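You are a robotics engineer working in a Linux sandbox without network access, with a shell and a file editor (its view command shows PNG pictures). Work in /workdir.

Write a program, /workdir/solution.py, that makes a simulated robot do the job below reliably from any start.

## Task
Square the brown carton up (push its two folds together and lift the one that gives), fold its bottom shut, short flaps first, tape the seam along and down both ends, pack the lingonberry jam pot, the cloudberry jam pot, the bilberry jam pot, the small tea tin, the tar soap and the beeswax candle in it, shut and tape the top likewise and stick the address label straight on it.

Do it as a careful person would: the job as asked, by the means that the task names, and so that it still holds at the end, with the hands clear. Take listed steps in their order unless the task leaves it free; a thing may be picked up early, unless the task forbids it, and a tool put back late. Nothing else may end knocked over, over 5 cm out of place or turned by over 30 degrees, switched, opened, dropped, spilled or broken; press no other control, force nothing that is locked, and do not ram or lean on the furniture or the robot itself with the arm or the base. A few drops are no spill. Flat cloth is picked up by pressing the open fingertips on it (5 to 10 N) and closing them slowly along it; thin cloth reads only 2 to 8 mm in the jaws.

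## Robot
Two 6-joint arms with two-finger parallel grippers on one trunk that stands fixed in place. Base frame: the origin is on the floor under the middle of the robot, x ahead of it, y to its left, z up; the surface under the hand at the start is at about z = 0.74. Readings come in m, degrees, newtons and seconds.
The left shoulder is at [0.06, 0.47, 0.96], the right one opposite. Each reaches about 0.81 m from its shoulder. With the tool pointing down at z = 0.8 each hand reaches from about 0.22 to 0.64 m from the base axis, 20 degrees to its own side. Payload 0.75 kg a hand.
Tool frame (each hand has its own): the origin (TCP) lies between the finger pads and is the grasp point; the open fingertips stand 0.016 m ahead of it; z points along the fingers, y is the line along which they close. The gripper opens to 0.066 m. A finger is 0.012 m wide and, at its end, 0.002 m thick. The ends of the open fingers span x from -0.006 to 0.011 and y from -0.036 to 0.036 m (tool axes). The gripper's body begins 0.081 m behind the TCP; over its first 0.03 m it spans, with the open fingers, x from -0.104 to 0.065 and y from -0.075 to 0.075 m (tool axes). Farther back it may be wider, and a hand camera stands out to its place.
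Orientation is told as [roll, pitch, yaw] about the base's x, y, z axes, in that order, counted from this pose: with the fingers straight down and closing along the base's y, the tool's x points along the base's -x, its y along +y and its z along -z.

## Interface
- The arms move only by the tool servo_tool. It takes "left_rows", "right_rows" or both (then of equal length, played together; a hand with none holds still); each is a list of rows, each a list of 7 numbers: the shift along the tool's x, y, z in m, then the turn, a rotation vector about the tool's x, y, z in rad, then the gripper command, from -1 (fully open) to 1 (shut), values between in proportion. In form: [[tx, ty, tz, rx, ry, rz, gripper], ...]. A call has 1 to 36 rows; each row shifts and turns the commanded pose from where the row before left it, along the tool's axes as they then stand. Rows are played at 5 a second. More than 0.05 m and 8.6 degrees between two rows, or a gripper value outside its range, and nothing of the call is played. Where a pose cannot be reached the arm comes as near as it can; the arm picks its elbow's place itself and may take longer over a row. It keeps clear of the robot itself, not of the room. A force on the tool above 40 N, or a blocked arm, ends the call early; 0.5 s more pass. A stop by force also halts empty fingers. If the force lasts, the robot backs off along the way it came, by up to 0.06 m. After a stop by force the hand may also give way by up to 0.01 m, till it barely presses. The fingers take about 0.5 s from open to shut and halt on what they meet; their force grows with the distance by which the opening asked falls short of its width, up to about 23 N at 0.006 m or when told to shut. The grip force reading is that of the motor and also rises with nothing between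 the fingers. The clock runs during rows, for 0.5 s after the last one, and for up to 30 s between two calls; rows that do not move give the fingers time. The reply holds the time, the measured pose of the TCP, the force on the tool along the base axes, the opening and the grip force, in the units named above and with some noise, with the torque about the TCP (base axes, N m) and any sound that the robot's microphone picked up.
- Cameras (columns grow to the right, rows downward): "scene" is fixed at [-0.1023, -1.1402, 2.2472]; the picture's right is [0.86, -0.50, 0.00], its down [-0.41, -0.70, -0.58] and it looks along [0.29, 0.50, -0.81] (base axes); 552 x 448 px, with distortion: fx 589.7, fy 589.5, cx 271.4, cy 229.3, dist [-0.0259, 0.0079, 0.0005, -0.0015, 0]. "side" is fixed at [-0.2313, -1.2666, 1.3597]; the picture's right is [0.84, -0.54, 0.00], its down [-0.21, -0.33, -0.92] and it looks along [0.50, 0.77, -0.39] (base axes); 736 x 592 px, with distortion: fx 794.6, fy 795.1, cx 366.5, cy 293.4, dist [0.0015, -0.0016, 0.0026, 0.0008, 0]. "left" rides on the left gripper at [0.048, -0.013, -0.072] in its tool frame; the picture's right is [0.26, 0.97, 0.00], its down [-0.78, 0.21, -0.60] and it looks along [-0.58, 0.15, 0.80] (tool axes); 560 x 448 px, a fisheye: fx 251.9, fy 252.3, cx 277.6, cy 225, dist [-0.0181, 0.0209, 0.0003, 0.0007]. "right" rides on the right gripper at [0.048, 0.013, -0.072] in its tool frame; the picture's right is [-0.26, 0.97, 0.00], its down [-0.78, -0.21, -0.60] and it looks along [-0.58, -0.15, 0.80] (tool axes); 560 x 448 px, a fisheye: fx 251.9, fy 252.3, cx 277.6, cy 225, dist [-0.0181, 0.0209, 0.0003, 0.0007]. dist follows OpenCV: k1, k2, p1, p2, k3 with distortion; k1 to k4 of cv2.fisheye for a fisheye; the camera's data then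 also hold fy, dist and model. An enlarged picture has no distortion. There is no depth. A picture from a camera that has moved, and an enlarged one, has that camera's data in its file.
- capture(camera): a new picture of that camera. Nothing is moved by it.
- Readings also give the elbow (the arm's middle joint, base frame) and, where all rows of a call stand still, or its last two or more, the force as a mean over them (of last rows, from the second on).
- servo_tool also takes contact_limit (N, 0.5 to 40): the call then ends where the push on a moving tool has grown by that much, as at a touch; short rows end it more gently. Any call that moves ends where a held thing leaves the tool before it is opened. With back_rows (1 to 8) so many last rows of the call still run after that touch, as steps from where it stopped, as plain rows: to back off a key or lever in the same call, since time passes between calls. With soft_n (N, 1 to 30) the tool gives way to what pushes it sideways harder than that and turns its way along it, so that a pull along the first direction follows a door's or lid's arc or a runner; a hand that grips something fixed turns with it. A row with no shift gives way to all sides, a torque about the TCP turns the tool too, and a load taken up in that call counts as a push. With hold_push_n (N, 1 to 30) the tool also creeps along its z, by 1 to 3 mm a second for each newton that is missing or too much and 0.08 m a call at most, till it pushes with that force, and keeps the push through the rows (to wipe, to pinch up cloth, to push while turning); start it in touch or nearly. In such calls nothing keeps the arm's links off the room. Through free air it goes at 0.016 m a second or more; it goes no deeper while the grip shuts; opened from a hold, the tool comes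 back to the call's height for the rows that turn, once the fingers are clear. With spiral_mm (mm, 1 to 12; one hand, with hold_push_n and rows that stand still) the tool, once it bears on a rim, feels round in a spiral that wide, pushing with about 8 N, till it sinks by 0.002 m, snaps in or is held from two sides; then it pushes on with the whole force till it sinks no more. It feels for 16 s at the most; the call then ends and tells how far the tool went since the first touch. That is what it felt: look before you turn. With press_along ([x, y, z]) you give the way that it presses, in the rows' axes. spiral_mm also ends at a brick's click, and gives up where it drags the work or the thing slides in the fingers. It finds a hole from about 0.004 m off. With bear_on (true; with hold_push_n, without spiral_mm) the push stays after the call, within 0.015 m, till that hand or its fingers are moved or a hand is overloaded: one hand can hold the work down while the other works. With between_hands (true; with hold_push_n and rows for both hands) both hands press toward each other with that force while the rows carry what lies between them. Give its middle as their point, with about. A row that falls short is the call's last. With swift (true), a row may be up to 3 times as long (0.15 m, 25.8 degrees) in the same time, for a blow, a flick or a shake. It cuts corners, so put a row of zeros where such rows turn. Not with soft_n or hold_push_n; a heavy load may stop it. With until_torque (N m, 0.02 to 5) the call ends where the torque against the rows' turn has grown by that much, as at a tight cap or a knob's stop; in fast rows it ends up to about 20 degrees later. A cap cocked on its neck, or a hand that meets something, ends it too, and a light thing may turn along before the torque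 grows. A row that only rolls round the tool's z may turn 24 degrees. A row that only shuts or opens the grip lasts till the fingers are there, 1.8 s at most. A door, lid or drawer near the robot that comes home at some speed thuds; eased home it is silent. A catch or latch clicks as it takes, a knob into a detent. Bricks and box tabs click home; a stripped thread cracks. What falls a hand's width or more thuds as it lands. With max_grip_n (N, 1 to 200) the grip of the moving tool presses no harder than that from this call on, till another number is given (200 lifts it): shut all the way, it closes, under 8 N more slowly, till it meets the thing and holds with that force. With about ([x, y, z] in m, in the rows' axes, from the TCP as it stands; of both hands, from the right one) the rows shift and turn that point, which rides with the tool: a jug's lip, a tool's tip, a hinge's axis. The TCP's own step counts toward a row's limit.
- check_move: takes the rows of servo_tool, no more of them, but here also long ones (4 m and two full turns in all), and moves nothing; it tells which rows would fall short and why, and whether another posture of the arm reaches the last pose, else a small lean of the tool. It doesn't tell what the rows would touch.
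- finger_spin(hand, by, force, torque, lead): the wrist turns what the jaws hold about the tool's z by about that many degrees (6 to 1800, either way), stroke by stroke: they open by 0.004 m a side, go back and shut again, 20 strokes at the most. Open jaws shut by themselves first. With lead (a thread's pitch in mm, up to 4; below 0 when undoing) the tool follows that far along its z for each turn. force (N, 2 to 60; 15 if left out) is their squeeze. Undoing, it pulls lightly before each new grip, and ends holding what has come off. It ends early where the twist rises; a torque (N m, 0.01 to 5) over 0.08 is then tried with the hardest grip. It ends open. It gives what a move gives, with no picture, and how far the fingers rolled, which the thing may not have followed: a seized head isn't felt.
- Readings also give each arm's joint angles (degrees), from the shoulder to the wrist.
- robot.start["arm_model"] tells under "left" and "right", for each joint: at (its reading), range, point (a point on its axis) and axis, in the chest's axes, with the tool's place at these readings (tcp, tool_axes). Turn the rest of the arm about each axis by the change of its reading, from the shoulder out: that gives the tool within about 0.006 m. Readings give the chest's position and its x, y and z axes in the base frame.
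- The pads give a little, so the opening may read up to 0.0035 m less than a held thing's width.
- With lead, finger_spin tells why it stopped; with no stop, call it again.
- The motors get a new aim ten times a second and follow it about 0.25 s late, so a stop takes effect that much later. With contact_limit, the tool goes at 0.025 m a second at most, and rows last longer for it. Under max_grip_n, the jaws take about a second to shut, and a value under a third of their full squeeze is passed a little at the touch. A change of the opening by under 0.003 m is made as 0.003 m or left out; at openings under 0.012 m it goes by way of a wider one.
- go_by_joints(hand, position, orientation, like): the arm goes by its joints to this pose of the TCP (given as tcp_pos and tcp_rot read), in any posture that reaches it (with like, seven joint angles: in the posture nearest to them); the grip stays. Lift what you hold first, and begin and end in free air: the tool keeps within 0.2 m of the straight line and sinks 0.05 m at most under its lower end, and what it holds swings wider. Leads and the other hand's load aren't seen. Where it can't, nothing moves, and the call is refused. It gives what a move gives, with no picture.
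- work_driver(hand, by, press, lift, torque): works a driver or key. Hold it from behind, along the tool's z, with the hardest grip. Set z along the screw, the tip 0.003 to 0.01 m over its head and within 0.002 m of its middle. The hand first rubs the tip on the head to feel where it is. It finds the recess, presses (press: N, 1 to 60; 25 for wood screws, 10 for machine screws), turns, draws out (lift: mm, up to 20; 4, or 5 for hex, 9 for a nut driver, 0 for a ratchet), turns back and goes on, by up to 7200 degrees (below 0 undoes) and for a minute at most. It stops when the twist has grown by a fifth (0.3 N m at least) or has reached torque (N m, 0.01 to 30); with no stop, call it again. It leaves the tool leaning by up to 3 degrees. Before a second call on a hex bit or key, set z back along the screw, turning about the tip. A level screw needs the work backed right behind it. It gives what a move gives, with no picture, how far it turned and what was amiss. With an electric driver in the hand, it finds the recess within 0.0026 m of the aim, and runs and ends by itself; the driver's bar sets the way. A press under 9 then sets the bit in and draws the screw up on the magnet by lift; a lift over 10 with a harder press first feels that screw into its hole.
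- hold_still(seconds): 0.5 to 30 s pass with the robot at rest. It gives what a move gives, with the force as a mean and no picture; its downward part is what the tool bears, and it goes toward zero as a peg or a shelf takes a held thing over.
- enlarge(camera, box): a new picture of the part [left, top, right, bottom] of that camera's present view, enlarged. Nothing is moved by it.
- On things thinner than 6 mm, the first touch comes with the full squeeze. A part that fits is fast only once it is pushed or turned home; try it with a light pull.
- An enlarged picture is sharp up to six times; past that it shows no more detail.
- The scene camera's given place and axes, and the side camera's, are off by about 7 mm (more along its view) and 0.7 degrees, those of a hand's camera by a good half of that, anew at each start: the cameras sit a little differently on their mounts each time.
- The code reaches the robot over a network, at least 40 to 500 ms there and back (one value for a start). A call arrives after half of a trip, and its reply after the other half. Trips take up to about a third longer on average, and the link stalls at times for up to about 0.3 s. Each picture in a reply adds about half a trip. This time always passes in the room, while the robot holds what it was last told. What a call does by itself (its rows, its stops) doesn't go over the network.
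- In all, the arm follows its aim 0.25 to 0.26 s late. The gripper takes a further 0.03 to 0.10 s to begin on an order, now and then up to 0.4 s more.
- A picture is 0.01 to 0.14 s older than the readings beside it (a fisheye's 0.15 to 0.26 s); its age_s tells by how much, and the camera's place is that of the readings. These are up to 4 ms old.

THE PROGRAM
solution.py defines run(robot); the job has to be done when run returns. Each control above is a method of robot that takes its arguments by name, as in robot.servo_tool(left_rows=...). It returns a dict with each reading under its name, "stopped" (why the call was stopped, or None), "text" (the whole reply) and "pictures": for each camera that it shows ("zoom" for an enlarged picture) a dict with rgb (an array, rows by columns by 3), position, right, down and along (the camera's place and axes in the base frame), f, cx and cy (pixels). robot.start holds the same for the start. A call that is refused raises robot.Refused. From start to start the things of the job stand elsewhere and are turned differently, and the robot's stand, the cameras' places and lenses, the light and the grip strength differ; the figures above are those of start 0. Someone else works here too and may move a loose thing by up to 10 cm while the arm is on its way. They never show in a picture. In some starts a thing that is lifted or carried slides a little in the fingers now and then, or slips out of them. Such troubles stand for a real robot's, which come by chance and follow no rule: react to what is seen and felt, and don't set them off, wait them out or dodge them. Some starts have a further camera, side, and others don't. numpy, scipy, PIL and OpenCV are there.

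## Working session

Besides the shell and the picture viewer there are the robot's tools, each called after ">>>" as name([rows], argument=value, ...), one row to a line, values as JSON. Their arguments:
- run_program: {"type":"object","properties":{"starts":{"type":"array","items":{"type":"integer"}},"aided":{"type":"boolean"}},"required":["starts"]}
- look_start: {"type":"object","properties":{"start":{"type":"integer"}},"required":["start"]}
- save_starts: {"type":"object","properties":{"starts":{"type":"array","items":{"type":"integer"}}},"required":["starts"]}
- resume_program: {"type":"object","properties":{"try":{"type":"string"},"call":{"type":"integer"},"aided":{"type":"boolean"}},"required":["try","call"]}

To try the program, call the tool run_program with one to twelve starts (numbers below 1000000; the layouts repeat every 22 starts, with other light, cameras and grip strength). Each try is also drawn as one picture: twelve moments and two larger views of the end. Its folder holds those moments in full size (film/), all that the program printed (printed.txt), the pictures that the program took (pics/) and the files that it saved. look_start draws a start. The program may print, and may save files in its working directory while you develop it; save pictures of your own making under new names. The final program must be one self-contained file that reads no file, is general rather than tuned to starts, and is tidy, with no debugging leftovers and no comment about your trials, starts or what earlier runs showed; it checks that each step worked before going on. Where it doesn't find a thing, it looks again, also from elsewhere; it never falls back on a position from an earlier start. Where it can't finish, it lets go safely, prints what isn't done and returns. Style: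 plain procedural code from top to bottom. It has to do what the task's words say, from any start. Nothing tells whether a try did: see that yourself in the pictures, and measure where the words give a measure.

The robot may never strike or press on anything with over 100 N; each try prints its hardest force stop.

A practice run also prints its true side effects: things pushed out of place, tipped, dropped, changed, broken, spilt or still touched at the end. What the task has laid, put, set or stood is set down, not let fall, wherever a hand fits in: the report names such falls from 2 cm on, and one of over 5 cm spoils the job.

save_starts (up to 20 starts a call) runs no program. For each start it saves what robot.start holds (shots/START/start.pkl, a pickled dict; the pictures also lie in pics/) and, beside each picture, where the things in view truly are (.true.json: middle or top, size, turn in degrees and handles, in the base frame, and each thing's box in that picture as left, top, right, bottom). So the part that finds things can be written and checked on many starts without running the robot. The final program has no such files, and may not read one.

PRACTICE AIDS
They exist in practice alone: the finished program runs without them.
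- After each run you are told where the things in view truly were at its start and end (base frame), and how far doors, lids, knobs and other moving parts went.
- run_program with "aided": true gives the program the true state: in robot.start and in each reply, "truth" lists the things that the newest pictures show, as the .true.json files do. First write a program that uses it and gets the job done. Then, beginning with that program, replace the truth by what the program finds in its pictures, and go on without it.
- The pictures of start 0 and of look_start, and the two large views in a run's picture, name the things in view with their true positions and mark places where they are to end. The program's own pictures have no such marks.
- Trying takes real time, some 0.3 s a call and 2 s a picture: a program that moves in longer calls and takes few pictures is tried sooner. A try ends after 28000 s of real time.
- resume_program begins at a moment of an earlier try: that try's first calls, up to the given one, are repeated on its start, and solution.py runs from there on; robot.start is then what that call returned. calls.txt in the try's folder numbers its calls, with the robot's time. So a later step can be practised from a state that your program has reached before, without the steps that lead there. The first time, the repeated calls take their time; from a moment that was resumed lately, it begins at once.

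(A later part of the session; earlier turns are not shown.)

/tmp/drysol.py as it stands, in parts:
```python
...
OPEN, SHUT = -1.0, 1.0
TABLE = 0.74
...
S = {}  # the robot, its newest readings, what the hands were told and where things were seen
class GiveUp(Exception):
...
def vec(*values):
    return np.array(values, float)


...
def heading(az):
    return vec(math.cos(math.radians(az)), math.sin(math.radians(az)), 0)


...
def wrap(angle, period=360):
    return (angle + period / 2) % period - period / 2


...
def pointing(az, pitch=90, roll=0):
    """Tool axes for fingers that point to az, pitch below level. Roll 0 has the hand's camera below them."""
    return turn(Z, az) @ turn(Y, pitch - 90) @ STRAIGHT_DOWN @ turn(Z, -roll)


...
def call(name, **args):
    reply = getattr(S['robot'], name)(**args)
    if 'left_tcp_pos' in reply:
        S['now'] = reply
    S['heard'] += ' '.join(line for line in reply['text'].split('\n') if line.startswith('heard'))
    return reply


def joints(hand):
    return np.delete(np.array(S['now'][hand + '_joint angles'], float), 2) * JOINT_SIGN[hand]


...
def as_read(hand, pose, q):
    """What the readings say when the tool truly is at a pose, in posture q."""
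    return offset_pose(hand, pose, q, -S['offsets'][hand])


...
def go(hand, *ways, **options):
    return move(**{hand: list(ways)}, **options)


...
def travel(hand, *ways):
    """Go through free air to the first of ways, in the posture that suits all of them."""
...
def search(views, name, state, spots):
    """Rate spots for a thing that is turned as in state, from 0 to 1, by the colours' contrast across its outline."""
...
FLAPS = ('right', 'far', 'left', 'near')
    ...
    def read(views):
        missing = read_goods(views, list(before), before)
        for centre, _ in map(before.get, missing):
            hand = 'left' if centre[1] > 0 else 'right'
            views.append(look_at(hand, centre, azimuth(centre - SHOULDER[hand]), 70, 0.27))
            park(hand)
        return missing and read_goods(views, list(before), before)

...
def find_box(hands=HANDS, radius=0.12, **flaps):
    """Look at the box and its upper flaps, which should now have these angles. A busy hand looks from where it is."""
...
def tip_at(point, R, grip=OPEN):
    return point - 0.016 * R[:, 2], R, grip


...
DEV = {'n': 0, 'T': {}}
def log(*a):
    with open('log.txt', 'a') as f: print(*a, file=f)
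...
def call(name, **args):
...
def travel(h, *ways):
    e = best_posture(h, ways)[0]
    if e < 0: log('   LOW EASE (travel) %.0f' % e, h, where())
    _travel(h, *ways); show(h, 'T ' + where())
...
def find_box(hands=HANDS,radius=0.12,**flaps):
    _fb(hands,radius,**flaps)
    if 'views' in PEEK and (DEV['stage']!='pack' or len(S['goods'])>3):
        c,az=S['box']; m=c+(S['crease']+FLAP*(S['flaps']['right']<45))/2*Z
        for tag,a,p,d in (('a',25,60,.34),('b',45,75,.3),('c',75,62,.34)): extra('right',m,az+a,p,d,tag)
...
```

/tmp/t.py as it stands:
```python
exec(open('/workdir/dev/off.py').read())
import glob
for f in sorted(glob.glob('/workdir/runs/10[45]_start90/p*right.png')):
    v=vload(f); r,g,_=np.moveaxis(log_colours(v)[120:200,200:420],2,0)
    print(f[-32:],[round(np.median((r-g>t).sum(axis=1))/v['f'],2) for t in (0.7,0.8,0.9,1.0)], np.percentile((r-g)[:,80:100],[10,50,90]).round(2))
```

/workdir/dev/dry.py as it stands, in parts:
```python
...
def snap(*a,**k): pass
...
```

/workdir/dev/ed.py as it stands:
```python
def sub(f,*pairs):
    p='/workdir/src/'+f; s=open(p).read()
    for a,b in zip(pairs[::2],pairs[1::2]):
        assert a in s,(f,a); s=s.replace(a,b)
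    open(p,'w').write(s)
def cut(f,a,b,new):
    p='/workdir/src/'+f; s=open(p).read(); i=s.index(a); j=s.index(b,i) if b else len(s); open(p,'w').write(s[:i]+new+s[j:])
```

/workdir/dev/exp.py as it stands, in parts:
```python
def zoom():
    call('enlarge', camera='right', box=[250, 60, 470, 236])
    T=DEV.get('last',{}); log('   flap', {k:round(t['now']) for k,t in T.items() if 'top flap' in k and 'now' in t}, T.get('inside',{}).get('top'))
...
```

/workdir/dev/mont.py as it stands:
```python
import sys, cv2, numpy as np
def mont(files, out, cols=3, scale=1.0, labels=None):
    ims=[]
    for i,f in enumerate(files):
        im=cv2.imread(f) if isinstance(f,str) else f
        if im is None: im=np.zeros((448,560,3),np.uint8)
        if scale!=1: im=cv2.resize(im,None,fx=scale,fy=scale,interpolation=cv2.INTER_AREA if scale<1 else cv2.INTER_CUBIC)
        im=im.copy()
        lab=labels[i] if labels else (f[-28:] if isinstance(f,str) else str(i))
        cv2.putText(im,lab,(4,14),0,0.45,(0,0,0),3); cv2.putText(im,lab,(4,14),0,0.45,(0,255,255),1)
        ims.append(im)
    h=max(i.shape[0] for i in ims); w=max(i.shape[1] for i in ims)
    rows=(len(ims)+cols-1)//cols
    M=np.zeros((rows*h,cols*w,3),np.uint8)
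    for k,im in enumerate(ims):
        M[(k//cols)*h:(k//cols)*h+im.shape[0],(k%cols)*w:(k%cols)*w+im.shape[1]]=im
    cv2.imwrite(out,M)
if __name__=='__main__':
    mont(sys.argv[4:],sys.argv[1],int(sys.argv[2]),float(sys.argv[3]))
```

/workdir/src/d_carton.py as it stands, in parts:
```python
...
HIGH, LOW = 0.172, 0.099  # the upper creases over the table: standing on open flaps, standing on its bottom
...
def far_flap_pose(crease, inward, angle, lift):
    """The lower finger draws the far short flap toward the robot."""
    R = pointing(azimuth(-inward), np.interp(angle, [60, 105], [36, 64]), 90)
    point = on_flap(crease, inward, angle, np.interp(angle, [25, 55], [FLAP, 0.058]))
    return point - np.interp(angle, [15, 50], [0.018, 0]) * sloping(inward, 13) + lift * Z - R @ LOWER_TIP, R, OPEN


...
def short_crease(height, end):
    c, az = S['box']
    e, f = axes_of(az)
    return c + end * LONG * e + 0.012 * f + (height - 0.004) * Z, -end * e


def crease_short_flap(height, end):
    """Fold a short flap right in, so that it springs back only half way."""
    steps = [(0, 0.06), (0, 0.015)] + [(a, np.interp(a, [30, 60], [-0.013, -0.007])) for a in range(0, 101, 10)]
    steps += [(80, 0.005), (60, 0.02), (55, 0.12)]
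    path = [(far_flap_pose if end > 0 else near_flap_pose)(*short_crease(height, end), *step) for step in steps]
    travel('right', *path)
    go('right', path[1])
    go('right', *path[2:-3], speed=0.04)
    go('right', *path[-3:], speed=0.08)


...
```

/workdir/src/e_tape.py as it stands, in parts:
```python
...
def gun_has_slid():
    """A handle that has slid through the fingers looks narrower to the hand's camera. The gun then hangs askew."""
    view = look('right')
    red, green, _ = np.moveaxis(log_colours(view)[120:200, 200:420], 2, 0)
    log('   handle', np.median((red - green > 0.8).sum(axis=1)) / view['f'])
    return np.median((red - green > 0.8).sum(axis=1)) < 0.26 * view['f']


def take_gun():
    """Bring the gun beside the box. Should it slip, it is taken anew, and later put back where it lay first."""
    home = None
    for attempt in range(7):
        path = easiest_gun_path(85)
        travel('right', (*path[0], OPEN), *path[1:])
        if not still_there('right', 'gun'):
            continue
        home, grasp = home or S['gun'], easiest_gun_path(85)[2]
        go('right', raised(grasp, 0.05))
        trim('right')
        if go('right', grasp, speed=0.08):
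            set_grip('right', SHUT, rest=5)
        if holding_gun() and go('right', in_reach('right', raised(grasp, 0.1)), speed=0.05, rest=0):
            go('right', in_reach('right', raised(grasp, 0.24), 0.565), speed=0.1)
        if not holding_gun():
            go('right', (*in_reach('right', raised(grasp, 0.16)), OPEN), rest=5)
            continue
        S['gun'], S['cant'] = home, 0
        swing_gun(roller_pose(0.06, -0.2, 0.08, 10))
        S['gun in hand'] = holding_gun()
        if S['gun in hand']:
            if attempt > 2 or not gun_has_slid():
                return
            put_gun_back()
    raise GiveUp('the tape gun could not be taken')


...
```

```bash
cd /workdir && sed -i 's/^import glob/import glob; fresh()/' /tmp/t.py && python3 /tmp/t.py
```

```text
/104_start90/p737_exp2_right.png [np.float64(0.25), np.float64(0.23), np.float64(0.23), np.float64(0.22)] [1.05 1.07 1.34]
/104_start90/p740_exp2_right.png [np.float64(0.25), np.float64(0.24), np.float64(0.23), np.float64(0.22)] [1.03 1.05 1.32]
/104_start90/p743_exp2_right.png [np.float64(0.25), np.float64(0.24), np.float64(0.23), np.float64(0.22)] [1.04 1.07 1.32]
/104_start90/p746_exp2_right.png [np.float64(0.24), np.float64(0.23), np.float64(0.22), np.float64(0.22)] [1.06 1.1  1.29]
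/104_start90/p749_exp2_right.png [np.float64(0.23), np.float64(0.23), np.float64(0.22), np.float64(0.22)] [1.07 1.11 1.29]
/104_start90/p752_exp2_right.png [np.float64(0.23), np.float64(0.23), np.float64(0.22), np.float64(0.22)] [1.07 1.11 1.29]
/105_start90/p739_exp3_right.png [np.float64(0.24), np.float64(0.23), np.float64(0.22), np.float64(0.21)] [1.26 1.3  1.33]
/105_start90/p747_exp3_right.png [np.float64(0.1), np.float64(0.09), np.float64(0.08), np.float64(0.05)] [0.55 0.56 0.82]
/105_start90/p750_exp3_right.png [np.float64(0.09), np.float64(0.09), np.float64(0.08), np.float64(0.01)] [0.53 0.54 0.91]
/105_start90/p752_exp3_right.png [np.float64(0.1), np.float64(0.09), np.float64(0.08), np.float64(0.01)] [0.53 0.95 1.  ]
/105_start90/p758_exp3_right.png [np.float64(0.39), np.float64(0.36), np.float64(0.34), np.float64(0.33)] [0.72 1.33 1.42]
/105_start90/p762_exp3_right.png [np.float64(0.36), np.float64(0.35), np.float64(0.34), np.float64(0.29)] [0.75 1.   1.13]
```

```bash
cd /workdir && cat > /tmp/e.py <<'EOF'
exec(open('/workdir/dev/ed.py').read())
cut('e_tape.py', "    red, green, _ = np", "def take_gun", '''    width = np.median((view['tint'][120:200, 200:420, 0] > 0.8).sum(axis=1)) / view['f']
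    log('   handle', width)
    return width < 0.28


''')
EOF
python3 /tmp/e.py; grep -n "^FLAP\b\|FLAP, \|LOWER_TIP *=\|LOWER_TIP,.*=\|HIGH.*=" src/*.py | head -5 | cut -c1-200; cat > /tmp/t.py <<'EOF'
import glob,re,numpy as np
for f in sorted(glob.glob('/workdir/runs/10[0-2]_start*/log.txt')+glob.glob('/workdir/runs/098_start66/log.txt')):
    L=open(f).read().split('\n'); st=''; out=[]
    idx=[i for i,l in enumerate(L) if ' T crease_short_flap' in l]
    for i in idx:
        st=[l for l in L[:i] if l.startswith('====')][-1].split()[1]
        rows=[l for l in L[i+1:i+9] if 'crease_short_flap' in l and l.startswith('[') and ' T ' not in l][:3]
        if len(rows)<3: continue
        g=lambda l,k: np.array(re.search(' '+k+r' \[([^]]*)\]',l).group(1).split(),float)
        far=g(rows[1],'p')[2]-g(rows[0],'p')[2]
        err=next((l for l in L[i:i+20] if 'ERR find_box' in l),'')
        m=re.search(r'f(-?\d+)/(\S+) n(-?\d+)/',err)
        if m and int(m.group(3))<25: out.append('%s z%.0f e%s F%.0f up%.0f far %s'%(st[5:8],g(rows[1],'p')[2]*1000,g(rows[1],'e').astype(int)[[0,2]],g(rows[1],'F')[2],g(rows[2],'e')[2],m.group(1)))
    print(f.split('/')[3][:3],f.split('/')[3][9:],' | '.join(out))
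EOF
python3 /tmp/t.py
```

```text
src/a_motion.py:18:JOINT_HIGH = np.array([175, 68, 160, 172, 122, 172])
src/d_carton.py:6:HIGH, LOW = 0.172, 0.099  # the upper creases over the table: standing on open flaps, standing on its bottom
src/d_carton.py:300:LOWER_TIP, UPPER_TIP, UNDER_TIP = vec(0.002, 0.036, 0.016), vec(0.002, -0.035, 0.016), vec(-0.004, 0, 0.016)
src/d_carton.py:311:    point = on_flap(crease, inward, angle, np.interp(angle, [25, 55], [FLAP, 0.058]))
100 68 fla z921 e[ 0 -4] F2 up-22 far 56 | top z848 e[-1 -3] F4 up-20 far 57
100 70 fla z920 e[-1 -5] F2 up-23 far 58 | top z848 e[-2 -3] F4 up-20 far 58
100 78 fla z920 e[-2 -5] F2 up-23 far 57
100 80 fla z920 e[-2 -4] F1 up-23 far 58 | top z847 e[-1 -4] F4 up-21 far 59
100 81 fla z921 e[-1 -3] F3 up-21 far 59 | top z848 e[-1 -3] F4 up-20 far 58
100 82 fla z920 e[-2 -5] F2 up-23 far 56 | top z848 e[-3 -3] F4 up-24 far 88
100 83 fla z920 e[-3 -4] F1 up-22 far 58 | top z848 e[ 0 -3] F4 up-22 far 59
100 84 
100 85 fla z920 e[-2 -4] F2 up-22 far 57 | top z847 e[-1 -4] F4 up-23 far 58
100 86 fla z921 e[-1 -3] F1 up-23 far 57 | top z848 e[-1 -3] F3 up-21 far 57
101 84 fla z920 e[-1 -4] F2 up-26 far 57
101 87 fla z920 e[ 0 -4] F1 up-21 far 56 | top z848 e[-1 -3] F3 up-21 far 58
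101 88 fla z920 e[-2 -4] F2 up-21 far 56 | top z848 e[-1 -4] F5 up-21 far 57
101 89 fla z920 e[-1 -5] F2 up-22 far 58 | top z846 e[-1 -5] F4 up-22 far 58
101 90 fla z921 e[-2 -3] F2 up-19 far 56 | top z848 e[-2 -3] F4 up-19 far 58
101 91 fla z920 e[-1 -4] F2 up-20 far 58 | top z847 e[-1 -5] F4 up-22 far 59
101 93 fla z920 e[ 0 -4] F2 up-20 far 57 | top z847 e[-2 -4] F4 up-21 far 57
101 94 fla z921 e[-1 -3] F2 up-24 far 57 | top z848 e[-2 -3] F4 up-23 far 58
101 95 fla z920 e[-1 -4] F2 up-23 far 58 | top z847 e[-1 -4] F4 up-23 far 59
101 96 fla z921 e[-2 -4] F2 up-20 far 53 | top z847 e[-2 -4] F3 up-20 far 55
102 100 fla z919 e[-1 -5] F2 up-23 far 55 | top z848 e[-1 -3] F4 up-22 far 55
102 101 fla z921 e[-2 -3] F1 up-23 far 57 | top z847 e[ 0 -4] F4 up-34 far 55
102 102 fla z920 e[-1 -4] F3 up-23 far 58 | top z847 e[-1 -4] F3 up-22 far 57
102 103 fla z921 e[-1 -3] F2 up-22 far 56 | top z848 e[-1 -3] F3 up-20 far 56
102 84 fla z921 e[-1 -4] F3 up-22 far 57 | top z847 e[-1 -5] F3 up-23 far 58
102 90 fla z920 e[-1 -4] F1 up-21 far 57
102 92 fla z921 e[-1 -4] F2 up-24 far 56 | top z847 e[-2 -4] F3 up-22 far 56
102 97 fla z920 e[-1 -4] F2 up-22 far 58 | top z848 e[-1 -4] F3 up-21 far 57
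102 98 fla z921 e[-3 -3] F2 up-21 far 56 | top z848 e[ 0 -3] F4 up-20 far 57
102 99 fla z919 e[-1 -5] F2 up-22 far 58 | top z847 e[-1 -4] F3 up-23 far 58
```

```bash
cd /workdir && cat > /tmp/e.py <<'EOF'
exec(open('/workdir/dev/ed.py').read())
sub('d_carton.py', '''    """Fold a short flap right in, so that it springs back only half way."""
    steps = [(0, 0.06), (0, 0.015)] + [(a, np.interp(a, [30, 60], [-0.013, -0.007])) for a in range(0, 101, 10)]
''', '''    """Fold a short flap right in, so that it springs back only half way, but not down onto the goods."""
    angles = np.linspace(0, 90 if end > 0 else 95, 11)
    steps = [(0, 0.06), (0, 0.015)] + [(a, np.interp(a, [30, 60], [-0.013, -0.007])) for a in angles]
''')
EOF
python3 /tmp/e.py; cat >> dev/exp.py <<'EOF'
def flaps_now(tag):
    snap(S['box'][0]+LOW*Z,0.3,('scene',)); T=DEV.get('last',{}); log('  FLAPS',tag, {k:round(t['now']) for k,t in T.items() if 'top flap' in k and 'now' in t})
def exp4():
    S['box']=(vec(.373,-.11,TABLE),-5.836)
    for end in (1,-1):
        steps = [(0, 0.06), (0, 0.015)] + [(a, np.interp(a, [30, 60], [-0.013, -0.007])) for a in np.linspace(0, 90 if end > 0 else 95, 11)]
        steps += [(80, 0.005), (60, 0.02), (55, 0.12)]
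        path = [(far_flap_pose if end > 0 else near_flap_pose)(*short_crease(LOW, end), *step) for step in steps]
        if end<0: travel('right', *path); go('right', path[1])
        go('right', *path[2:-3], speed=0.04); flaps_now('down')
        go('right', *path[-3:], speed=0.08); flaps_now('up')
EOF
python3 dev/mk.py 'exp4()' 102_start101 660
```

```text
/workdir/runs/102_start101 629 660
```

>>> resume_program(try="102_start101", call=660, aided=true)

```text
start 101: the program ran to its end; ended at 1247 s after 10 calls; force stops 0; side effects: none; picture: runs/106_start101/film.png
truly, at the start (base frame, m): brown carton middle [0.45, -0.375, 0.742], turned -90.0 degrees; lingonberry jam pot middle [0.498, -0.055, 0.771], turned 158.0 degrees; brown carton inside top [0.408, -0.375, 0.818], turned -90.0 degrees; cloudberry jam pot middle [0.388, 0.056, 0.771], turned -103.0 degrees; bilberry jam pot middle [0.495, 0.042, 0.771], turned -72.0 degrees; small tea tin middle [0.546, -0.231, 0.774], turned -142.0 degrees; tar soap middle [0.39, -0.226, 0.753], turned 114.0 degrees; beeswax candle middle [0.315, 0.055, 0.769], turned 166.0 degrees; address label middle [0.605, -0.12, 0.815], turned -90.0 degrees; brown carton left bottom flap middle [0.368, -0.345, 0.748], turned to 0.0 degrees (shut 90.0, open 0.0); brown carton front bottom flap middle [0.364, -0.375, 0.742], turned to 0.0 degrees (shut 90.0, open 0.0); brown carton back bottom flap middle [0.364, -0.525, 0.751], turned to 0.0 degrees (shut 90.0, open 0.0); brown carton left wall middle [0.45, -0.345, 0.748], turned to 2.0 degrees (shut 90.0, open 0.0); brown carton right bottom flap middle [0.368, -0.555, 0.744], turned to -0.0 degrees (shut 90.0, open 0.0); label feeder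 middle [0.631, -0.12, 0.777], turned -90.0 degrees; brown carton back wall middle [0.45, -0.525, 0.751], turned to 178.0 degrees (shut 90.0, open 0.0)
truly, at the end (base frame, m): brown carton middle [0.379, -0.032, 0.79], turned -4.0 degrees; lingonberry jam pot middle [0.438, -0.153, 0.779], turned 57.0 degrees; bilberry jam pot middle [0.449, -0.081, 0.779], turned -33.0 degrees; tar soap middle [0.379, -0.074, 0.756], turned -95.0 degrees; beeswax candle middle [0.372, -0.145, 0.772], turned 101.0 degrees; address label middle [0.605, -0.12, 0.815], turned -90.0 degrees; brown carton front top flap middle [0.379, -0.032, 0.876], turned to -1.1 degrees (shut 90.0, open 0.0); brown carton back top flap middle [0.375, -0.186, 0.876], turned to 0.2 degrees (shut 90.0, open 0.0); brown carton left top flap middle [0.302, -0.103, 0.856], turned to 55.3 degrees (shut 90.0, open 0.0); brown carton right top flap middle [0.455, -0.116, 0.859], turned to 48.8 degrees (shut 90.0, open 0.0); brown carton left wall middle [0.271, -0.102, 0.79], turned to 87.4 degrees (shut 90.0, open 0.0); brown carton back wall middle [0.375, -0.186, 0.79], turned to 92.6 degrees (shut 90.0, open 0.0); brown carton right wall middle [0.484, -0.117, 0.79], turned to 87.4 degrees (shut 90.0, open 0.0); brown carton front bottom flap middle [0.377, -0.07, 0.742], turned to 90.0 degrees (shut 90.0, open 0.0); brown carton back bottom flap middle [0.378, -0.148, 0.742], turned to 90.0 degrees (shut 90.0, open 0.0); brown carton right bottom flap middle [0.446, -0.116, 0.745], turned to 89.7 degrees (shut 90.0, open 0.0)
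truly, parts that move: brown carton left bottom flap turns from 90 (shut) to 0 (open) degrees: 0 at the start, 0 to 0 on the way, 0 at the end; brown carton front bottom flap turns from 90 (shut) to 0 (open) degrees: 0 at the start, 0 to 90.1 on the way, 90 at the end; brown carton back bottom flap turns from 90 (shut) to 0 (open) degrees: 0 at the start, 0 to 90 on the way, 90 at the end; brown carton left wall turns from 90 (shut) to 0 (open) degrees: 2 at the start, 2 to 87.4 on the way, 87.4 at the end; brown carton right bottom flap turns from 90 (shut) to 0 (open) degrees: -0 at the start, -0 to 89.7 on the way, 89.7 at the end; brown carton back wall turns from 90 (shut) to 0 (open) degrees: 178 at the start, 92.6 to 178 on the way, 92.6 at the end; brown carton right top flap turns from 90 (shut) to 0 (open) degrees: 0 at the start, 0 to 94.8 on the way, 48.8 at the end; brown carton right wall turns from 90 (shut) to 0 (open) degrees: 87.4 at the start, 87.4 to 87.4 on the way, 87.4 at the end
```

```bash
cd /workdir && grep FLAPS runs/106_start101/log.txt; cat >> dev/exp.py <<'EOF'
def exp5():
    S['box']=(vec(.373,-.11,TABLE),-5.836)
    P=lambda *s: far_flap_pose(*short_crease(LOW, 1), *s)
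    S['aim']['right']=P(100,-0.007)[:2]; S['told']['right']=as_read('right',S['aim']['right'],joints('right'))
    zoom(); flaps_now('start')
    for s in ((80,0.005),(60,0.02),(57,0.045)):
        go('right',P(*s),speed=0.08); zoom(); flaps_now(s)
EOF
python3 dev/mk.py 'exp5()' 102_start101 661; grep -n "^FLAP\|FLAP *=" src/*.py | cut -c1-160; sed -n 1,8p src/d_carton.py | cut -c1-160
```

```text
  FLAPS down {'right top flap': 95, 'front top flap': -1, 'back top flap': 0, 'left top flap': 0}
  FLAPS up {'right top flap': 49, 'front top flap': -1, 'back top flap': 0, 'left top flap': 0}
  FLAPS down {'left top flap': 106, 'front top flap': -1, 'right top flap': 49, 'back top flap': 0}
  FLAPS up {'front top flap': -1, 'back top flap': 0, 'left top flap': 55, 'right top flap': 49}
/workdir/runs/102_start101 629 661
src/b_zfind.py:12:FLAPS = ('right', 'far', 'left', 'near')
src/d_carton.py:3:LONG, SHORT, FLAP = 0.107, 0.0765, 0.075  # half length, half width, a flap's depth
# ---------------------------------------------------------------- squaring the carton up

LONG, SHORT, FLAP = 0.107, 0.0765, 0.075  # half length, half width, a flap's depth
GYRATION, FRICTION = 0.108, 0.5  # the flat carton's mean radius on the table; the fingertips' hold on its edge
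FOLDING_Y = -0.14  # farther left, the right arm cannot fold the carton over
HIGH, LOW = 0.172, 0.099  # the upper creases over the table: standing on open flaps, standing on its bottom
```

>>> resume_program(try="102_start101", call=661, aided=true)

```text
start 101: the program ran to its end; ended at 1238 s after 11 calls; force stops 0; side effects: parcel right top is still touched; picture: runs/107_start101/film.png
truly, at the start (base frame, m): brown carton middle [0.45, -0.375, 0.742], turned -90.0 degrees; lingonberry jam pot middle [0.498, -0.055, 0.771], turned 158.0 degrees; brown carton inside top [0.408, -0.375, 0.818], turned -90.0 degrees; cloudberry jam pot middle [0.388, 0.056, 0.771], turned -103.0 degrees; bilberry jam pot middle [0.495, 0.042, 0.771], turned -72.0 degrees; small tea tin middle [0.546, -0.231, 0.774], turned -142.0 degrees; tar soap middle [0.39, -0.226, 0.753], turned 114.0 degrees; beeswax candle middle [0.315, 0.055, 0.769], turned 166.0 degrees; address label middle [0.605, -0.12, 0.815], turned -90.0 degrees; brown carton left bottom flap middle [0.368, -0.345, 0.748], turned to 0.0 degrees (shut 90.0, open 0.0); brown carton front bottom flap middle [0.364, -0.375, 0.742], turned to 0.0 degrees (shut 90.0, open 0.0); brown carton back bottom flap middle [0.364, -0.525, 0.751], turned to 0.0 degrees (shut 90.0, open 0.0); brown carton left wall middle [0.45, -0.345, 0.748], turned to 2.0 degrees (shut 90.0, open 0.0); brown carton right bottom flap middle [0.368, -0.555, 0.744], turned to -0.0 degrees (shut 90.0, open 0.0); label feeder middle [0.631, -0.12, 0.777], turned -90.0 degrees; brown carton back wall middle [0.45, -0.525, 0.751], turned to 178.0 degrees (shut 90.0, open 0.0)
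truly, at the end (base frame, m): brown carton middle [0.391, -0.031, 0.806], turned -5.0 degrees; lingonberry jam pot middle [0.449, -0.152, 0.805], turned 56.0 degrees; brown carton inside top [0.391, -0.108, 0.764], turned -5.0 degrees; bilberry jam pot middle [0.46, -0.081, 0.806], turned -34.0 degrees; small tea tin middle [0.314, -0.066, 0.785], turned -97.0 degrees; tar soap middle [0.395, -0.073, 0.773], turned -96.0 degrees; beeswax candle middle [0.384, -0.143, 0.789], turned 100.0 degrees; address label middle [0.605, -0.12, 0.815], turned -90.0 degrees; brown carton right top flap middle [0.448, -0.114, 0.876], turned to 67.6 degrees (shut 90.0, open 0.0); brown carton front top flap middle [0.377, -0.028, 0.891], turned to -1.1 degrees (shut 90.0, open 0.0); brown carton back top flap middle [0.37, -0.183, 0.892], turned to 0.2 degrees (shut 90.0, open 0.0); brown carton right wall middle [0.492, -0.117, 0.823], turned to 87.4 degrees (shut 90.0, open 0.0); brown carton back wall middle [0.384, -0.184, 0.807], turned to 92.6 degrees (shut 90.0, open 0.0); brown carton right bottom flap middle [0.462, -0.116, 0.773], turned to 89.7 degrees (shut 90.0, open 0.0); brown carton front bottom flap middle [0.395, -0.069, 0.758], turned to 90.0 degrees (shut 90.0, open 0.0); brown carton back bottom flap middle [0.395, -0.147, 0.759], turned to 90.0 degrees (shut 90.0, open 0.0)
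truly, parts that move: brown carton left bottom flap turns from 90 (shut) to 0 (open) degrees: 0 at the start, 0 to 0 on the way, 0 at the end; brown carton front bottom flap turns from 90 (shut) to 0 (open) degrees: 0 at the start, 0 to 90.1 on the way, 90 at the end; brown carton back bottom flap turns from 90 (shut) to 0 (open) degrees: 0 at the start, 0 to 90 on the way, 90 at the end; brown carton left wall turns from 90 (shut) to 0 (open) degrees: 2 at the start, 2 to 2 on the way, 2 at the end; brown carton right bottom flap turns from 90 (shut) to 0 (open) degrees: -0 at the start, -0 to 89.7 on the way, 89.7 at the end; brown carton back wall turns from 90 (shut) to 0 (open) degrees: 178 at the start, 92.6 to 178 on the way, 92.6 at the end; brown carton right top flap turns from 90 (shut) to 0 (open) degrees: 0 at the start, 0 to 107.3 on the way, 67.6 at the end; brown carton right wall turns from 90 (shut) to 0 (open) degrees: 87.4 at the start, 87.4 to 87.4 on the way, 87.4 at the end
```

```bash
cd /workdir && grep -v "^ *@" runs/107_start101/log.txt | sed -e 's/ b \[[^]]*\]//' -e 's/  */ /g' -e 's/ j \[.*//' | cut -c1-150 | grep -v " flap {" ; python3 dev/mont.py /tmp/m.png 2 0.9 runs/107_start101/p*right.png
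```

```text
==== exp5() 661 t1231 03:46:04
 FLAPS start {'right top flap': 107, 'front top flap': -1, 'back top flap': 0, 'left top flap': 0}
[664] t1233 exp5:2657 r p [ 0.439 -0.106 0.871] e [ -2 -3 -16] [-1 1 0] F [ 7 9 -3] gap 66
 FLAPS (80, 0.005) {'right top flap': 89, 'front top flap': -1, 'back top flap': 0, 'left top flap': 0}
[667] t1235 exp5:2657 r p [ 0.434 -0.104 0.896] e [ -6 -1 -28] [-1 2 0] F [ 6 10 -8] gap 66
 FLAPS (60, 0.02) {'right top flap': 74, 'front top flap': -1, 'back top flap': 0, 'left top flap': 0}
[670] t1237 exp5:2657 r p [ 0.434 -0.105 0.92 ] e [ -7 -2 -32] [-2 2 0] F [ 0 2 -11] gap 66
 FLAPS (57, 0.045) {'right top flap': 68, 'front top flap': -1, 'back top flap': 0, 'left top flap': 0}
==== end 672 t1237 03:46:18
```

View /tmp/m.png

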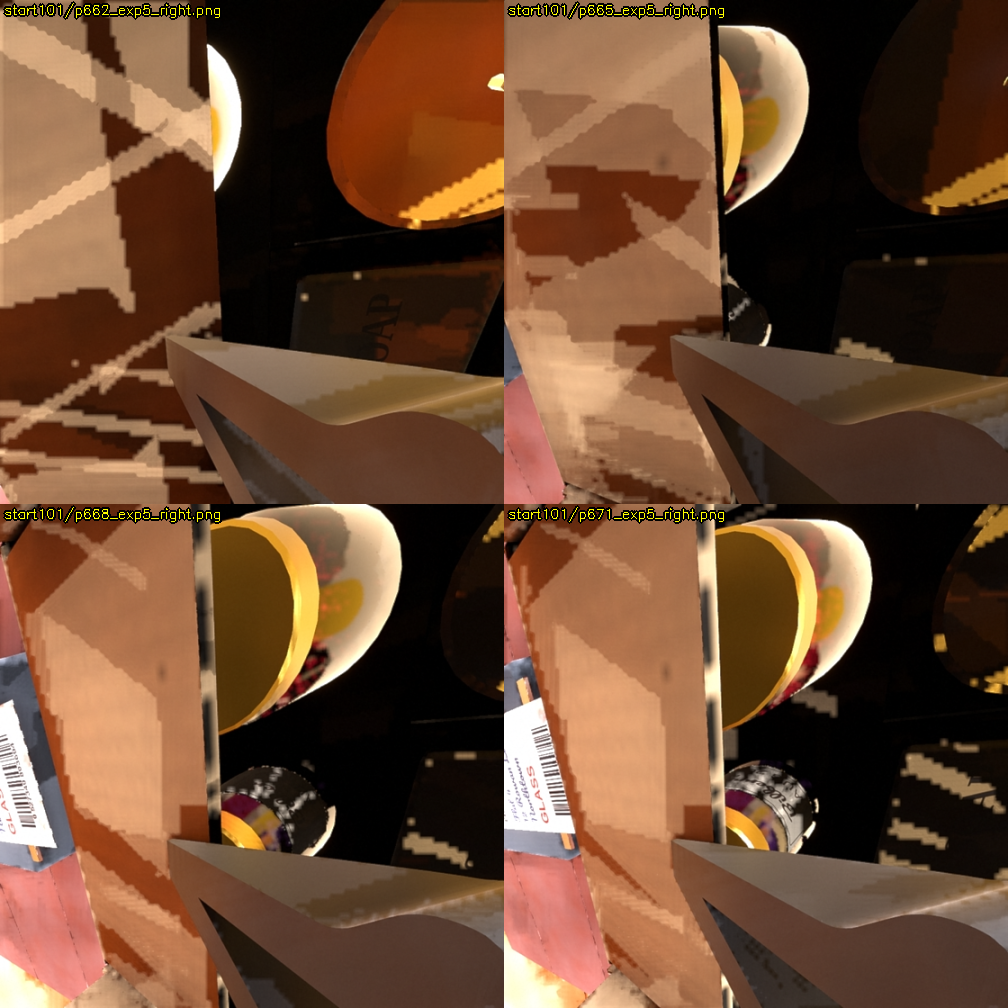

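```bash
cd /workdir && cat >> dev/exp.py <<'EOF'
def exp6(*lasts):
    S['box']=(vec(.373,-.11,TABLE),-5.836)
    P=lambda *s: far_flap_pose(*short_crease(LOW, 1), *s)
    S['aim']['right']=P(0,0.015)[:2]; S['told']['right']=as_read('right',S['aim']['right'],joints('right'))
    for k,last in enumerate(lasts):
        steps=[(a, np.interp(a, [30, 60], [-0.013, -0.007])) for a in np.linspace(0, last, 11) if k==0 or a>55]
        go('right',*[P(*s) for s in steps],speed=0.04); flaps_now(('down',last))
        go('right',P(80,0.005),P(60,0.02),P(57,0.05),speed=0.08); flaps_now('up'); log('  box z',DEV['T']['right wall']['centre'][2])
        if DEV['T']['right wall']['centre'][2]>0.795: break
EOF
python3 dev/mk.py 'exp6(93,96,99,102,105,108)' 102_start101 660
```

```text
/workdir/runs/102_start101 629 660
```

>>> resume_program(try="102_start101", call=660, aided=true)

```text
start 101: the program ran to its end; ended at 1270 s after 24 calls; force stops 0; side effects: none; picture: runs/108_start101/film.png
truly, at the start (base frame, m): brown carton middle [0.45, -0.375, 0.742], turned -90.0 degrees; lingonberry jam pot middle [0.498, -0.055, 0.771], turned 158.0 degrees; brown carton inside top [0.408, -0.375, 0.818], turned -90.0 degrees; cloudberry jam pot middle [0.388, 0.056, 0.771], turned -103.0 degrees; bilberry jam pot middle [0.495, 0.042, 0.771], turned -72.0 degrees; small tea tin middle [0.546, -0.231, 0.774], turned -142.0 degrees; tar soap middle [0.39, -0.226, 0.753], turned 114.0 degrees; beeswax candle middle [0.315, 0.055, 0.769], turned 166.0 degrees; address label middle [0.605, -0.12, 0.815], turned -90.0 degrees; brown carton left bottom flap middle [0.368, -0.345, 0.748], turned to 0.0 degrees (shut 90.0, open 0.0); brown carton front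 bottom flap middle [0.364, -0.375, 0.742], turned to 0.0 degrees (shut 90.0, open 0.0); brown carton back bottom flap middle [0.364, -0.525, 0.751], turned to 0.0 degrees (shut 90.0, open 0.0); brown carton left wall middle [0.45, -0.345, 0.748], turned to 2.0 degrees (shut 90.0, open 0.0); brown carton right bottom flap middle [0.368, -0.555, 0.744], turned to -0.0 degrees (shut 90.0, open 0.0); label feeder middle [0.631, -0.12, 0.777], turned -90.0 degrees; brown carton back wall middle [0.45, -0.525, 0.751], turned to 178.0 degrees (shut 90.0, open 0.0)
truly, at the end (base frame, m): brown carton middle [0.387, -0.029, 0.79], turned -5.0 degrees; lingonberry jam pot middle [0.443, -0.151, 0.779], turned 56.0 degrees; brown carton inside top [0.38, -0.106, 0.748], turned -5.0 degrees; bilberry jam pot middle [0.455, -0.079, 0.779], turned -34.0 degrees; small tea tin middle [0.307, -0.064, 0.781], turned -97.0 degrees; tar soap middle [0.386, -0.071, 0.756], turned -96.0 degrees; beeswax candle middle [0.377, -0.142, 0.772], turned 100.0 degrees; address label middle [0.605, -0.12, 0.815], turned -90.0 degrees; brown carton right top flap middle [0.455, -0.114, 0.851], turned to 63.9 degrees (shut 90.0, open 0.0); brown carton back top flap middle [0.379, -0.183, 0.876], turned to 0.2 degrees (shut 90.0, open 0.0); brown carton front top flap middle [0.387, -0.028, 0.876], turned to -1.1 degrees (shut 90.0, open 0.0); brown carton right wall middle [0.489, -0.116, 0.79], turned to 87.4 degrees (shut 90.0, open 0.0); brown carton back wall middle [0.379, -0.183, 0.79], turned to 92.6 degrees (shut 90.0, open 0.0); brown carton left top flap middle [0.277, -0.097, 0.872], turned to 0.0 degrees (shut 90.0, open 0.0); brown carton right bottom flap middle [0.451, -0.114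, 0.745], turned to 89.7 degrees (shut 90.0, open 0.0); brown carton back bottom flap middle [0.383, -0.145, 0.742], turned to 90.0 degrees (shut 90.0, open 0.0)
truly, parts that move: brown carton left bottom flap turns from 90 (shut) to 0 (open) degrees: 0 at the start, 0 to 0 on the way, 0 at the end; brown carton front bottom flap turns from 90 (shut) to 0 (open) degrees: 0 at the start, 0 to 90.1 on the way, 90 at the end; brown carton back bottom flap turns from 90 (shut) to 0 (open) degrees: 0 at the start, 0 to 90 on the way, 90 at the end; brown carton left wall turns from 90 (shut) to 0 (open) degrees: 2 at the start, 2 to 2 on the way, 2 at the end; brown carton right bottom flap turns from 90 (shut) to 0 (open) degrees: -0 at the start, -0 to 89.7 on the way, 89.7 at the end; brown carton back wall turns from 90 (shut) to 0 (open) degrees: 178 at the start, 92.6 to 178 on the way, 92.6 at the end; brown carton right top flap turns from 90 (shut) to 0 (open) degrees: 0 at the start, 0 to 108.6 on the way, 63.9 at the end; brown carton right wall turns from 90 (shut) to 0 (open) degrees: 87.4 at the start, 87.4 to 87.4 on the way, 87.4 at the end
```

```bash
cd /workdir && grep -v "^ *@" runs/108_start101/log.txt | sed -e 's/ b \[[^]]*\]//' -e 's/  */ /g' -e 's/ j \[.*//' -e "s/, 'front.*//" | cut -c1-120
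```

```text
==== exp6(93,96,99,102,105,108) 660 t1225 03:54:24
[661] t1231 exp6:2664 r p [ 0.444 -0.107 0.856] e [-1 -4 -4] [-1 0 0] F [-4 -7 5] gap 65
 FLAPS ('down', 93) {'right top flap': 101
[663] t1233 exp6:2665 r p [ 0.441 -0.107 0.934] e [ -1 -4 -22] [-2 2 0] F [ 1 -1 -7] gap 66
 FLAPS up {'right top flap': 52
 box z 0.79
[665] t1238 exp6:2664 r p [ 0.445 -0.108 0.852] e [-1 -5 -5] [-1 0 0] F [-4 -6 4] gap 65
 FLAPS ('down', 96) {'right top flap': 104
[667] t1241 exp6:2665 r p [ 0.44 -0.106 0.935] e [ -2 -3 -22] [-2 2 0] F [ 1 0 -5] gap 66
 FLAPS up {'right top flap': 57
 box z 0.79
[669] t1245 exp6:2664 r p [ 0.446 -0.109 0.848] e [-1 -5 -4] [-1 0 0] F [-5 -8 4] gap 65
 FLAPS ('down', 99) {'right top flap': 106
[671] t1248 exp6:2665 r p [ 0.438 -0.107 0.933] e [ -4 -4 -24] [-2 2 0] F [ 0 0 -5] gap 66
 FLAPS up {'right top flap': 60
 box z 0.79
[673] t1252 exp6:2664 r p [ 0.449 -0.108 0.845] e [ 0 -5 -3] [-1 0 0] F [ -9 -11 7] gap 65
 FLAPS ('down', 102) {'right top flap': 108
[675] t1255 exp6:2665 r p [ 0.438 -0.108 0.933] e [ -4 -5 -23] [-2 2 0] F [ 2 0 -6] gap 66
 FLAPS up {'right top flap': 62
 box z 0.79
[677] t1260 exp6:2664 r p [ 0.448 -0.108 0.844] e [-2 -5 -1] [-1 0 1] F [-11 -13 12] gap 66
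 FLAPS ('down', 105) {'right top flap': 108
[679] t1263 exp6:2665 r p [ 0.439 -0.107 0.934] e [ -2 -4 -23] [-2 1 1] F [ 1 2 -7] gap 66
 FLAPS up {'right top flap': 63
 box z 0.79
[681] t1267 exp6:2664 r p [ 0.449 -0.108 0.844] e [-2 -4 2] [-1 0 1] F [-11 -11 12] gap 65
 FLAPS ('down', 108) {'right top flap': 109, 'back top flap': 0
[683] t1270 exp6:2665 r p [ 0.438 -0.108 0.935] e [ -3 -5 -22] [-2 2 0] F [ 2 0 -6] gap 66
 FLAPS up {'right top flap': 64, 'back top flap': 0
 box z 0.79
==== end 684 t1270 03:55:25
```

```bash
cd /workdir && cat >> dev/exp.py <<'EOF'
def exp7(*lifts):
    S['box']=(vec(.373,-.11,TABLE),-5.836)
    P=lambda *s: far_flap_pose(*short_crease(LOW, 1), *s)
    S['aim']['right']=P(0,0.015)[:2]; S['told']['right']=as_read('right',S['aim']['right'],joints('right'))
    for k,lift in enumerate(lifts):
        go('right',P(0,0.015))
        go('right',P(0,lift),speed=0.04)
        if k in (0,3,6): call('enlarge', camera='right', box=[280, 170, 390, 258])
        go('right',*[P(a,lift) for a in (10,20,30,40)],speed=0.04); flaps_now(('down',lift))
        go('right',P(30,0.01),P(10,0.04),speed=0.08); flaps_now('up'); log('  box',DEV['T']['right wall']['centre'])
        if DEV['T']['right wall']['centre'][2]>0.795: break
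EOF
python3 dev/mk.py 'exp7(-.005,-.009,-.013,-.013,-.017,-.017,-.021,-.021,-.025,-.025)' 102_start101 660
```

```text
/workdir/runs/102_start101 629 660
```

>>> resume_program(try="102_start101", call=660, aided=true)

```text
start 101: the program ran to its end; ended at 1311 s after 63 calls; force stops 0; side effects: none; picture: runs/109_start101/film.png
truly, at the start (base frame, m): brown carton middle [0.45, -0.375, 0.742], turned -90.0 degrees; lingonberry jam pot middle [0.498, -0.055, 0.771], turned 158.0 degrees; brown carton inside top [0.408, -0.375, 0.818], turned -90.0 degrees; cloudberry jam pot middle [0.388, 0.056, 0.771], turned -103.0 degrees; bilberry jam pot middle [0.495, 0.042, 0.771], turned -72.0 degrees; small tea tin middle [0.546, -0.231, 0.774], turned -142.0 degrees; tar soap middle [0.39, -0.226, 0.753], turned 114.0 degrees; beeswax candle middle [0.315, 0.055, 0.769], turned 166.0 degrees; address label middle [0.605, -0.12, 0.815], turned -90.0 degrees; brown carton left bottom flap middle [0.368, -0.345, 0.748], turned to 0.0 degrees (shut 90.0, open 0.0); brown carton front bottom flap middle [0.364, -0.375, 0.742], turned to 0.0 degrees (shut 90.0, open 0.0); brown carton back bottom flap middle [0.364, -0.525, 0.751], turned to 0.0 degrees (shut 90.0, open 0.0); brown carton left wall middle [0.45, -0.345, 0.748], turned to 2.0 degrees (shut 90.0, open 0.0); brown carton right bottom flap middle [0.368, -0.555, 0.744], turned to -0.0 degrees (shut 90.0, open 0.0); label feeder middle [0.631, -0.12, 0.777], turned -90.0 degrees; brown carton back wall middle [0.45, -0.525, 0.751], turned to 178.0 degrees (shut 90.0, open 0.0)
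truly, at the end (base frame, m): brown carton middle [0.382, -0.033, 0.79], turned -8.0 degrees; lingonberry jam pot middle [0.431, -0.16, 0.779], turned 51.0 degrees; brown carton inside top [0.371, -0.109, 0.748], turned -8.0 degrees; bilberry jam pot middle [0.449, -0.086, 0.779], turned -36.0 degrees; small tea tin middle [0.301, -0.064, 0.781], turned -100.0 degrees; tar soap middle [0.379, -0.075, 0.756], turned -98.0 degrees; address label middle [0.605, -0.12, 0.815], turned -90.0 degrees; brown carton right top flap middle [0.455, -0.122, 0.863], turned to 40.8 degrees (shut 90.0, open 0.0); brown carton front top flap middle [0.382, -0.032, 0.876], turned to -1.0 degrees (shut 90.0, open 0.0); brown carton back top flap middle [0.367, -0.186, 0.876], turned to 0.2 degrees (shut 90.0, open 0.0); brown carton right wall middle [0.48, -0.124, 0.79], turned to 87.4 degrees (shut 90.0, open 0.0); brown carton right bottom flap middle [0.442, -0.12, 0.745], turned to 89.7 degrees (shut 90.0, open 0.0); brown carton back wall middle [0.367, -0.186, 0.79], turned to 92.6 degrees (shut 90.0, open 0.0); label feeder middle [0.631, -0.12, 0.777], turned -90.0 degrees; brown carton left top flap middle [0.269, -0.094, 0.872], turned to 0.0 degrees (shut 90.0, open 0.0); brown carton front bottom flap middle [0.377, -0.071, 0.742], turned to 90.0 degrees (shut 90.0, open 0.0)
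truly, parts that move: brown carton left bottom flap turns from 90 (shut) to 0 (open) degrees: 0 at the start, 0 to 0 on the way, 0 at the end; brown carton front bottom flap turns from 90 (shut) to 0 (open) degrees: 0 at the start, 0 to 90.1 on the way, 90 at the end; brown carton back bottom flap turns from 90 (shut) to 0 (open) degrees: 0 at the start, 0 to 90 on the way, 90 at the end; brown carton left wall turns from 90 (shut) to 0 (open) degrees: 2 at the start, 2 to 87.4 on the way, 87.4 at the end; brown carton right bottom flap turns from 90 (shut) to 0 (open) degrees: -0 at the start, -0 to 89.7 on the way, 89.7 at the end; brown carton back wall turns from 90 (shut) to 0 (open) degrees: 178 at the start, 92.6 to 178 on the way, 92.6 at the end; brown carton right top flap turns from 90 (shut) to 0 (open) degrees: 0 at the start, -2 to 72.8 on the way, 40.8 at the end; brown carton right wall turns from 90 (shut) to 0 (open) degrees: 87.4 at the start, 87.4 to 87.4 on the way, 87.4 at the end
```

```bash
cd /workdir && grep -v "^ *@" runs/109_start101/log.txt | sed -e 's/ b \[[^]]*\]//' -e 's/  */ /g' -e 's/ j \[.*//' -e "s/{.*'right top flap': \([0-9-]*\).*/\1/" -e 's/^.*exp7:[0-9]* r p \[[^]]*\]//' -e 's/\] \[[^]]*\] F/] F/' -e 's/gap.*//' | tr -d '\n' | sed 's/box \[[^]]*\]/&\n/g' | cut -c1-250
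```

```text
==== exp7(-.005,-.009,-.013,-.013,-.017,-.017,-.021,-.021,-.025,-.025) 660 t1225 04:00:07 e [ 0 -3 -5] F [1 0 4]  e [ 2 -3 4] F [0 0 9]  e [ 2 -2 4] F [-3 -2 11]  FLAPS ('down', -0.005) 45 e [ -2 -1 -21] F [ 0 -2 -4]  FLAPS up 20 box [0.485, -0.119, 
 e [-2 -3 -9] F [-6 -7 2]  e [ 0 0 -1] F [0 2 7]  e [ 4 -6 -13] F [ 8 9 -2]  FLAPS ('down', -0.009) 62 e [ -5 -3 -24] F [ 2 0 -6]  FLAPS up 30 box [0.485, -0.119, 0.79]
 e [-3 -7 -8] F [-5 -6 1]  e [ 0 -3 -4] F [0 0 4]  e [ 5 -6 -13] F [ 7 8 -2]  FLAPS ('down', -0.013) 65 e [ -3 -2 -23] F [ 1 0 -6]  FLAPS up 33 box [0.48, -0.124, 0.79]
 e [-3 -3 -8] F [-2 -2 4]  e [-2 -1 -5] F [0 1 4]  e [ 4 -6 -14] F [ 8 8 -2]  FLAPS ('down', -0.013) 66 e [ -2 -1 -25] F [ 2 2 -4]  FLAPS up 35 box [0.48, -0.124, 0.79]
 e [-2 -2 -7] F [-1 -1 3]  e [-2 -1 -5] F [-1 1 4]  e [ 4 -5 -13] F [ 8 7 -1]  FLAPS ('down', -0.017) 67 e [ -3 -2 -25] F [ 1 1 -6]  FLAPS up 36 box [0.48, -0.124, 0.79]
 e [ -3 -1 -10] F [-7 -8 2]  e [-1 1 -5] F [0 2 4]  e [ 4 -5 -12] F [ 6 5 -1]  FLAPS ('down', -0.017) 67 e [ -3 -1 -25] F [ 2 2 -6]  FLAPS up 37 box [0.48, -0.124, 0.79]
 e [ -3 -2 -10] F [-7 -9 1]  e [-1 1 -5] F [0 2 4]  e [ 5 -6 -13] F [ 7 8 -2]  FLAPS ('down', -0.021) 70 e [ -2 -1 -24] F [ 1 1 -6]  FLAPS up 38 box [0.48, -0.124, 0.79]
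 e [-2 -2 -9] F [-7 -8 2]  e [-1 -1 -6] F [-1 2 4]  e [ 5 -5 -14] F [ 8 7 -2]  FLAPS ('down', -0.021) 71 e [ -1 0 -23] F [ 4 4 -4]  FLAPS up 40 box [0.48, -0.124, 0.79]
 e [-1 -1 -9] F [-5 -6 2]  e [ 0 0 -5] F [0 1 4]  e [ 6 -4 -12] F [ 7 8 -2]  FLAPS ('down', -0.025) 73 e [ -3 -1 -26] F [ 1 1 -6]  FLAPS up 40 box [0.48, -0.124, 0.79]
 e [-2 -2 -9] F [-4 -5 2]  e [ 0 1 -5] F [1 1 4]  e [ 6 -4 -11] F [ 7 7 -1]  FLAPS ('down', -0.025) 72 e [ -2 -1 -24] F [ 2 1 -5]  FLAPS up 41 box [0.48, -0.124, 0.79]
==== end 723 t1310 04:01:47
```

```bash
cd /workdir && cat >> dev/exp.py <<'EOF'
def exp8(*lifts):
    S['box']=(vec(.373,-.11,TABLE),-5.836)
    P=lambda *s: far_flap_pose(*short_crease(LOW, 1), *s)
    S['aim']['right']=P(0,0.015)[:2]; S['told']['right']=as_read('right',S['aim']['right'],joints('right'))
    for k,lift in enumerate(lifts):
        go('right',P(0,0.015))
        go('right',*[P(a,np.interp(a,[30,60],[lift,-0.007])) for a in (0,10,20,30,40,50,60,70)],speed=0.04); flaps_now(('down',lift))
        go('right',P(60,0.02),P(55,0.06),speed=0.08); flaps_now('up'); log('  box',DEV['T']['right wall']['centre'])
        if DEV['T']['right wall']['centre'][2]>0.795: break
        c,az=S['box']; e=heading(az)
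        path=[tip_at(c+a*e+(LOW+up)*Z, pointing(az+90), SHUT) for a,up in ((0.02,0.14),(0.02,0.015),(0.07,0.02),(0.1,0.055),(0.14,0.05),(0.06,0.06),(0.06,0.14))]
        travel('right',*path); go('right',*path[1:],speed=0.1); flaps_now('reset')
        T=DEV['T']; t=T['right wall']; a=wrap(t['yaw']+90,180) if abs(wrap(t['yaw'],180))>45 else wrap(t['yaw'],180)
        find_box(['right'],far=0)
        travel('right',P(0,0.06),P(0,0),P(50,0),P(100,0))
EOF
python3 dev/mk.py 'exp8(-.02,-.024,-.016,-.02,-.024,-.016,-.02,-.024)' 102_start101 660
```

```text
/workdir/runs/102_start101 629 660
```

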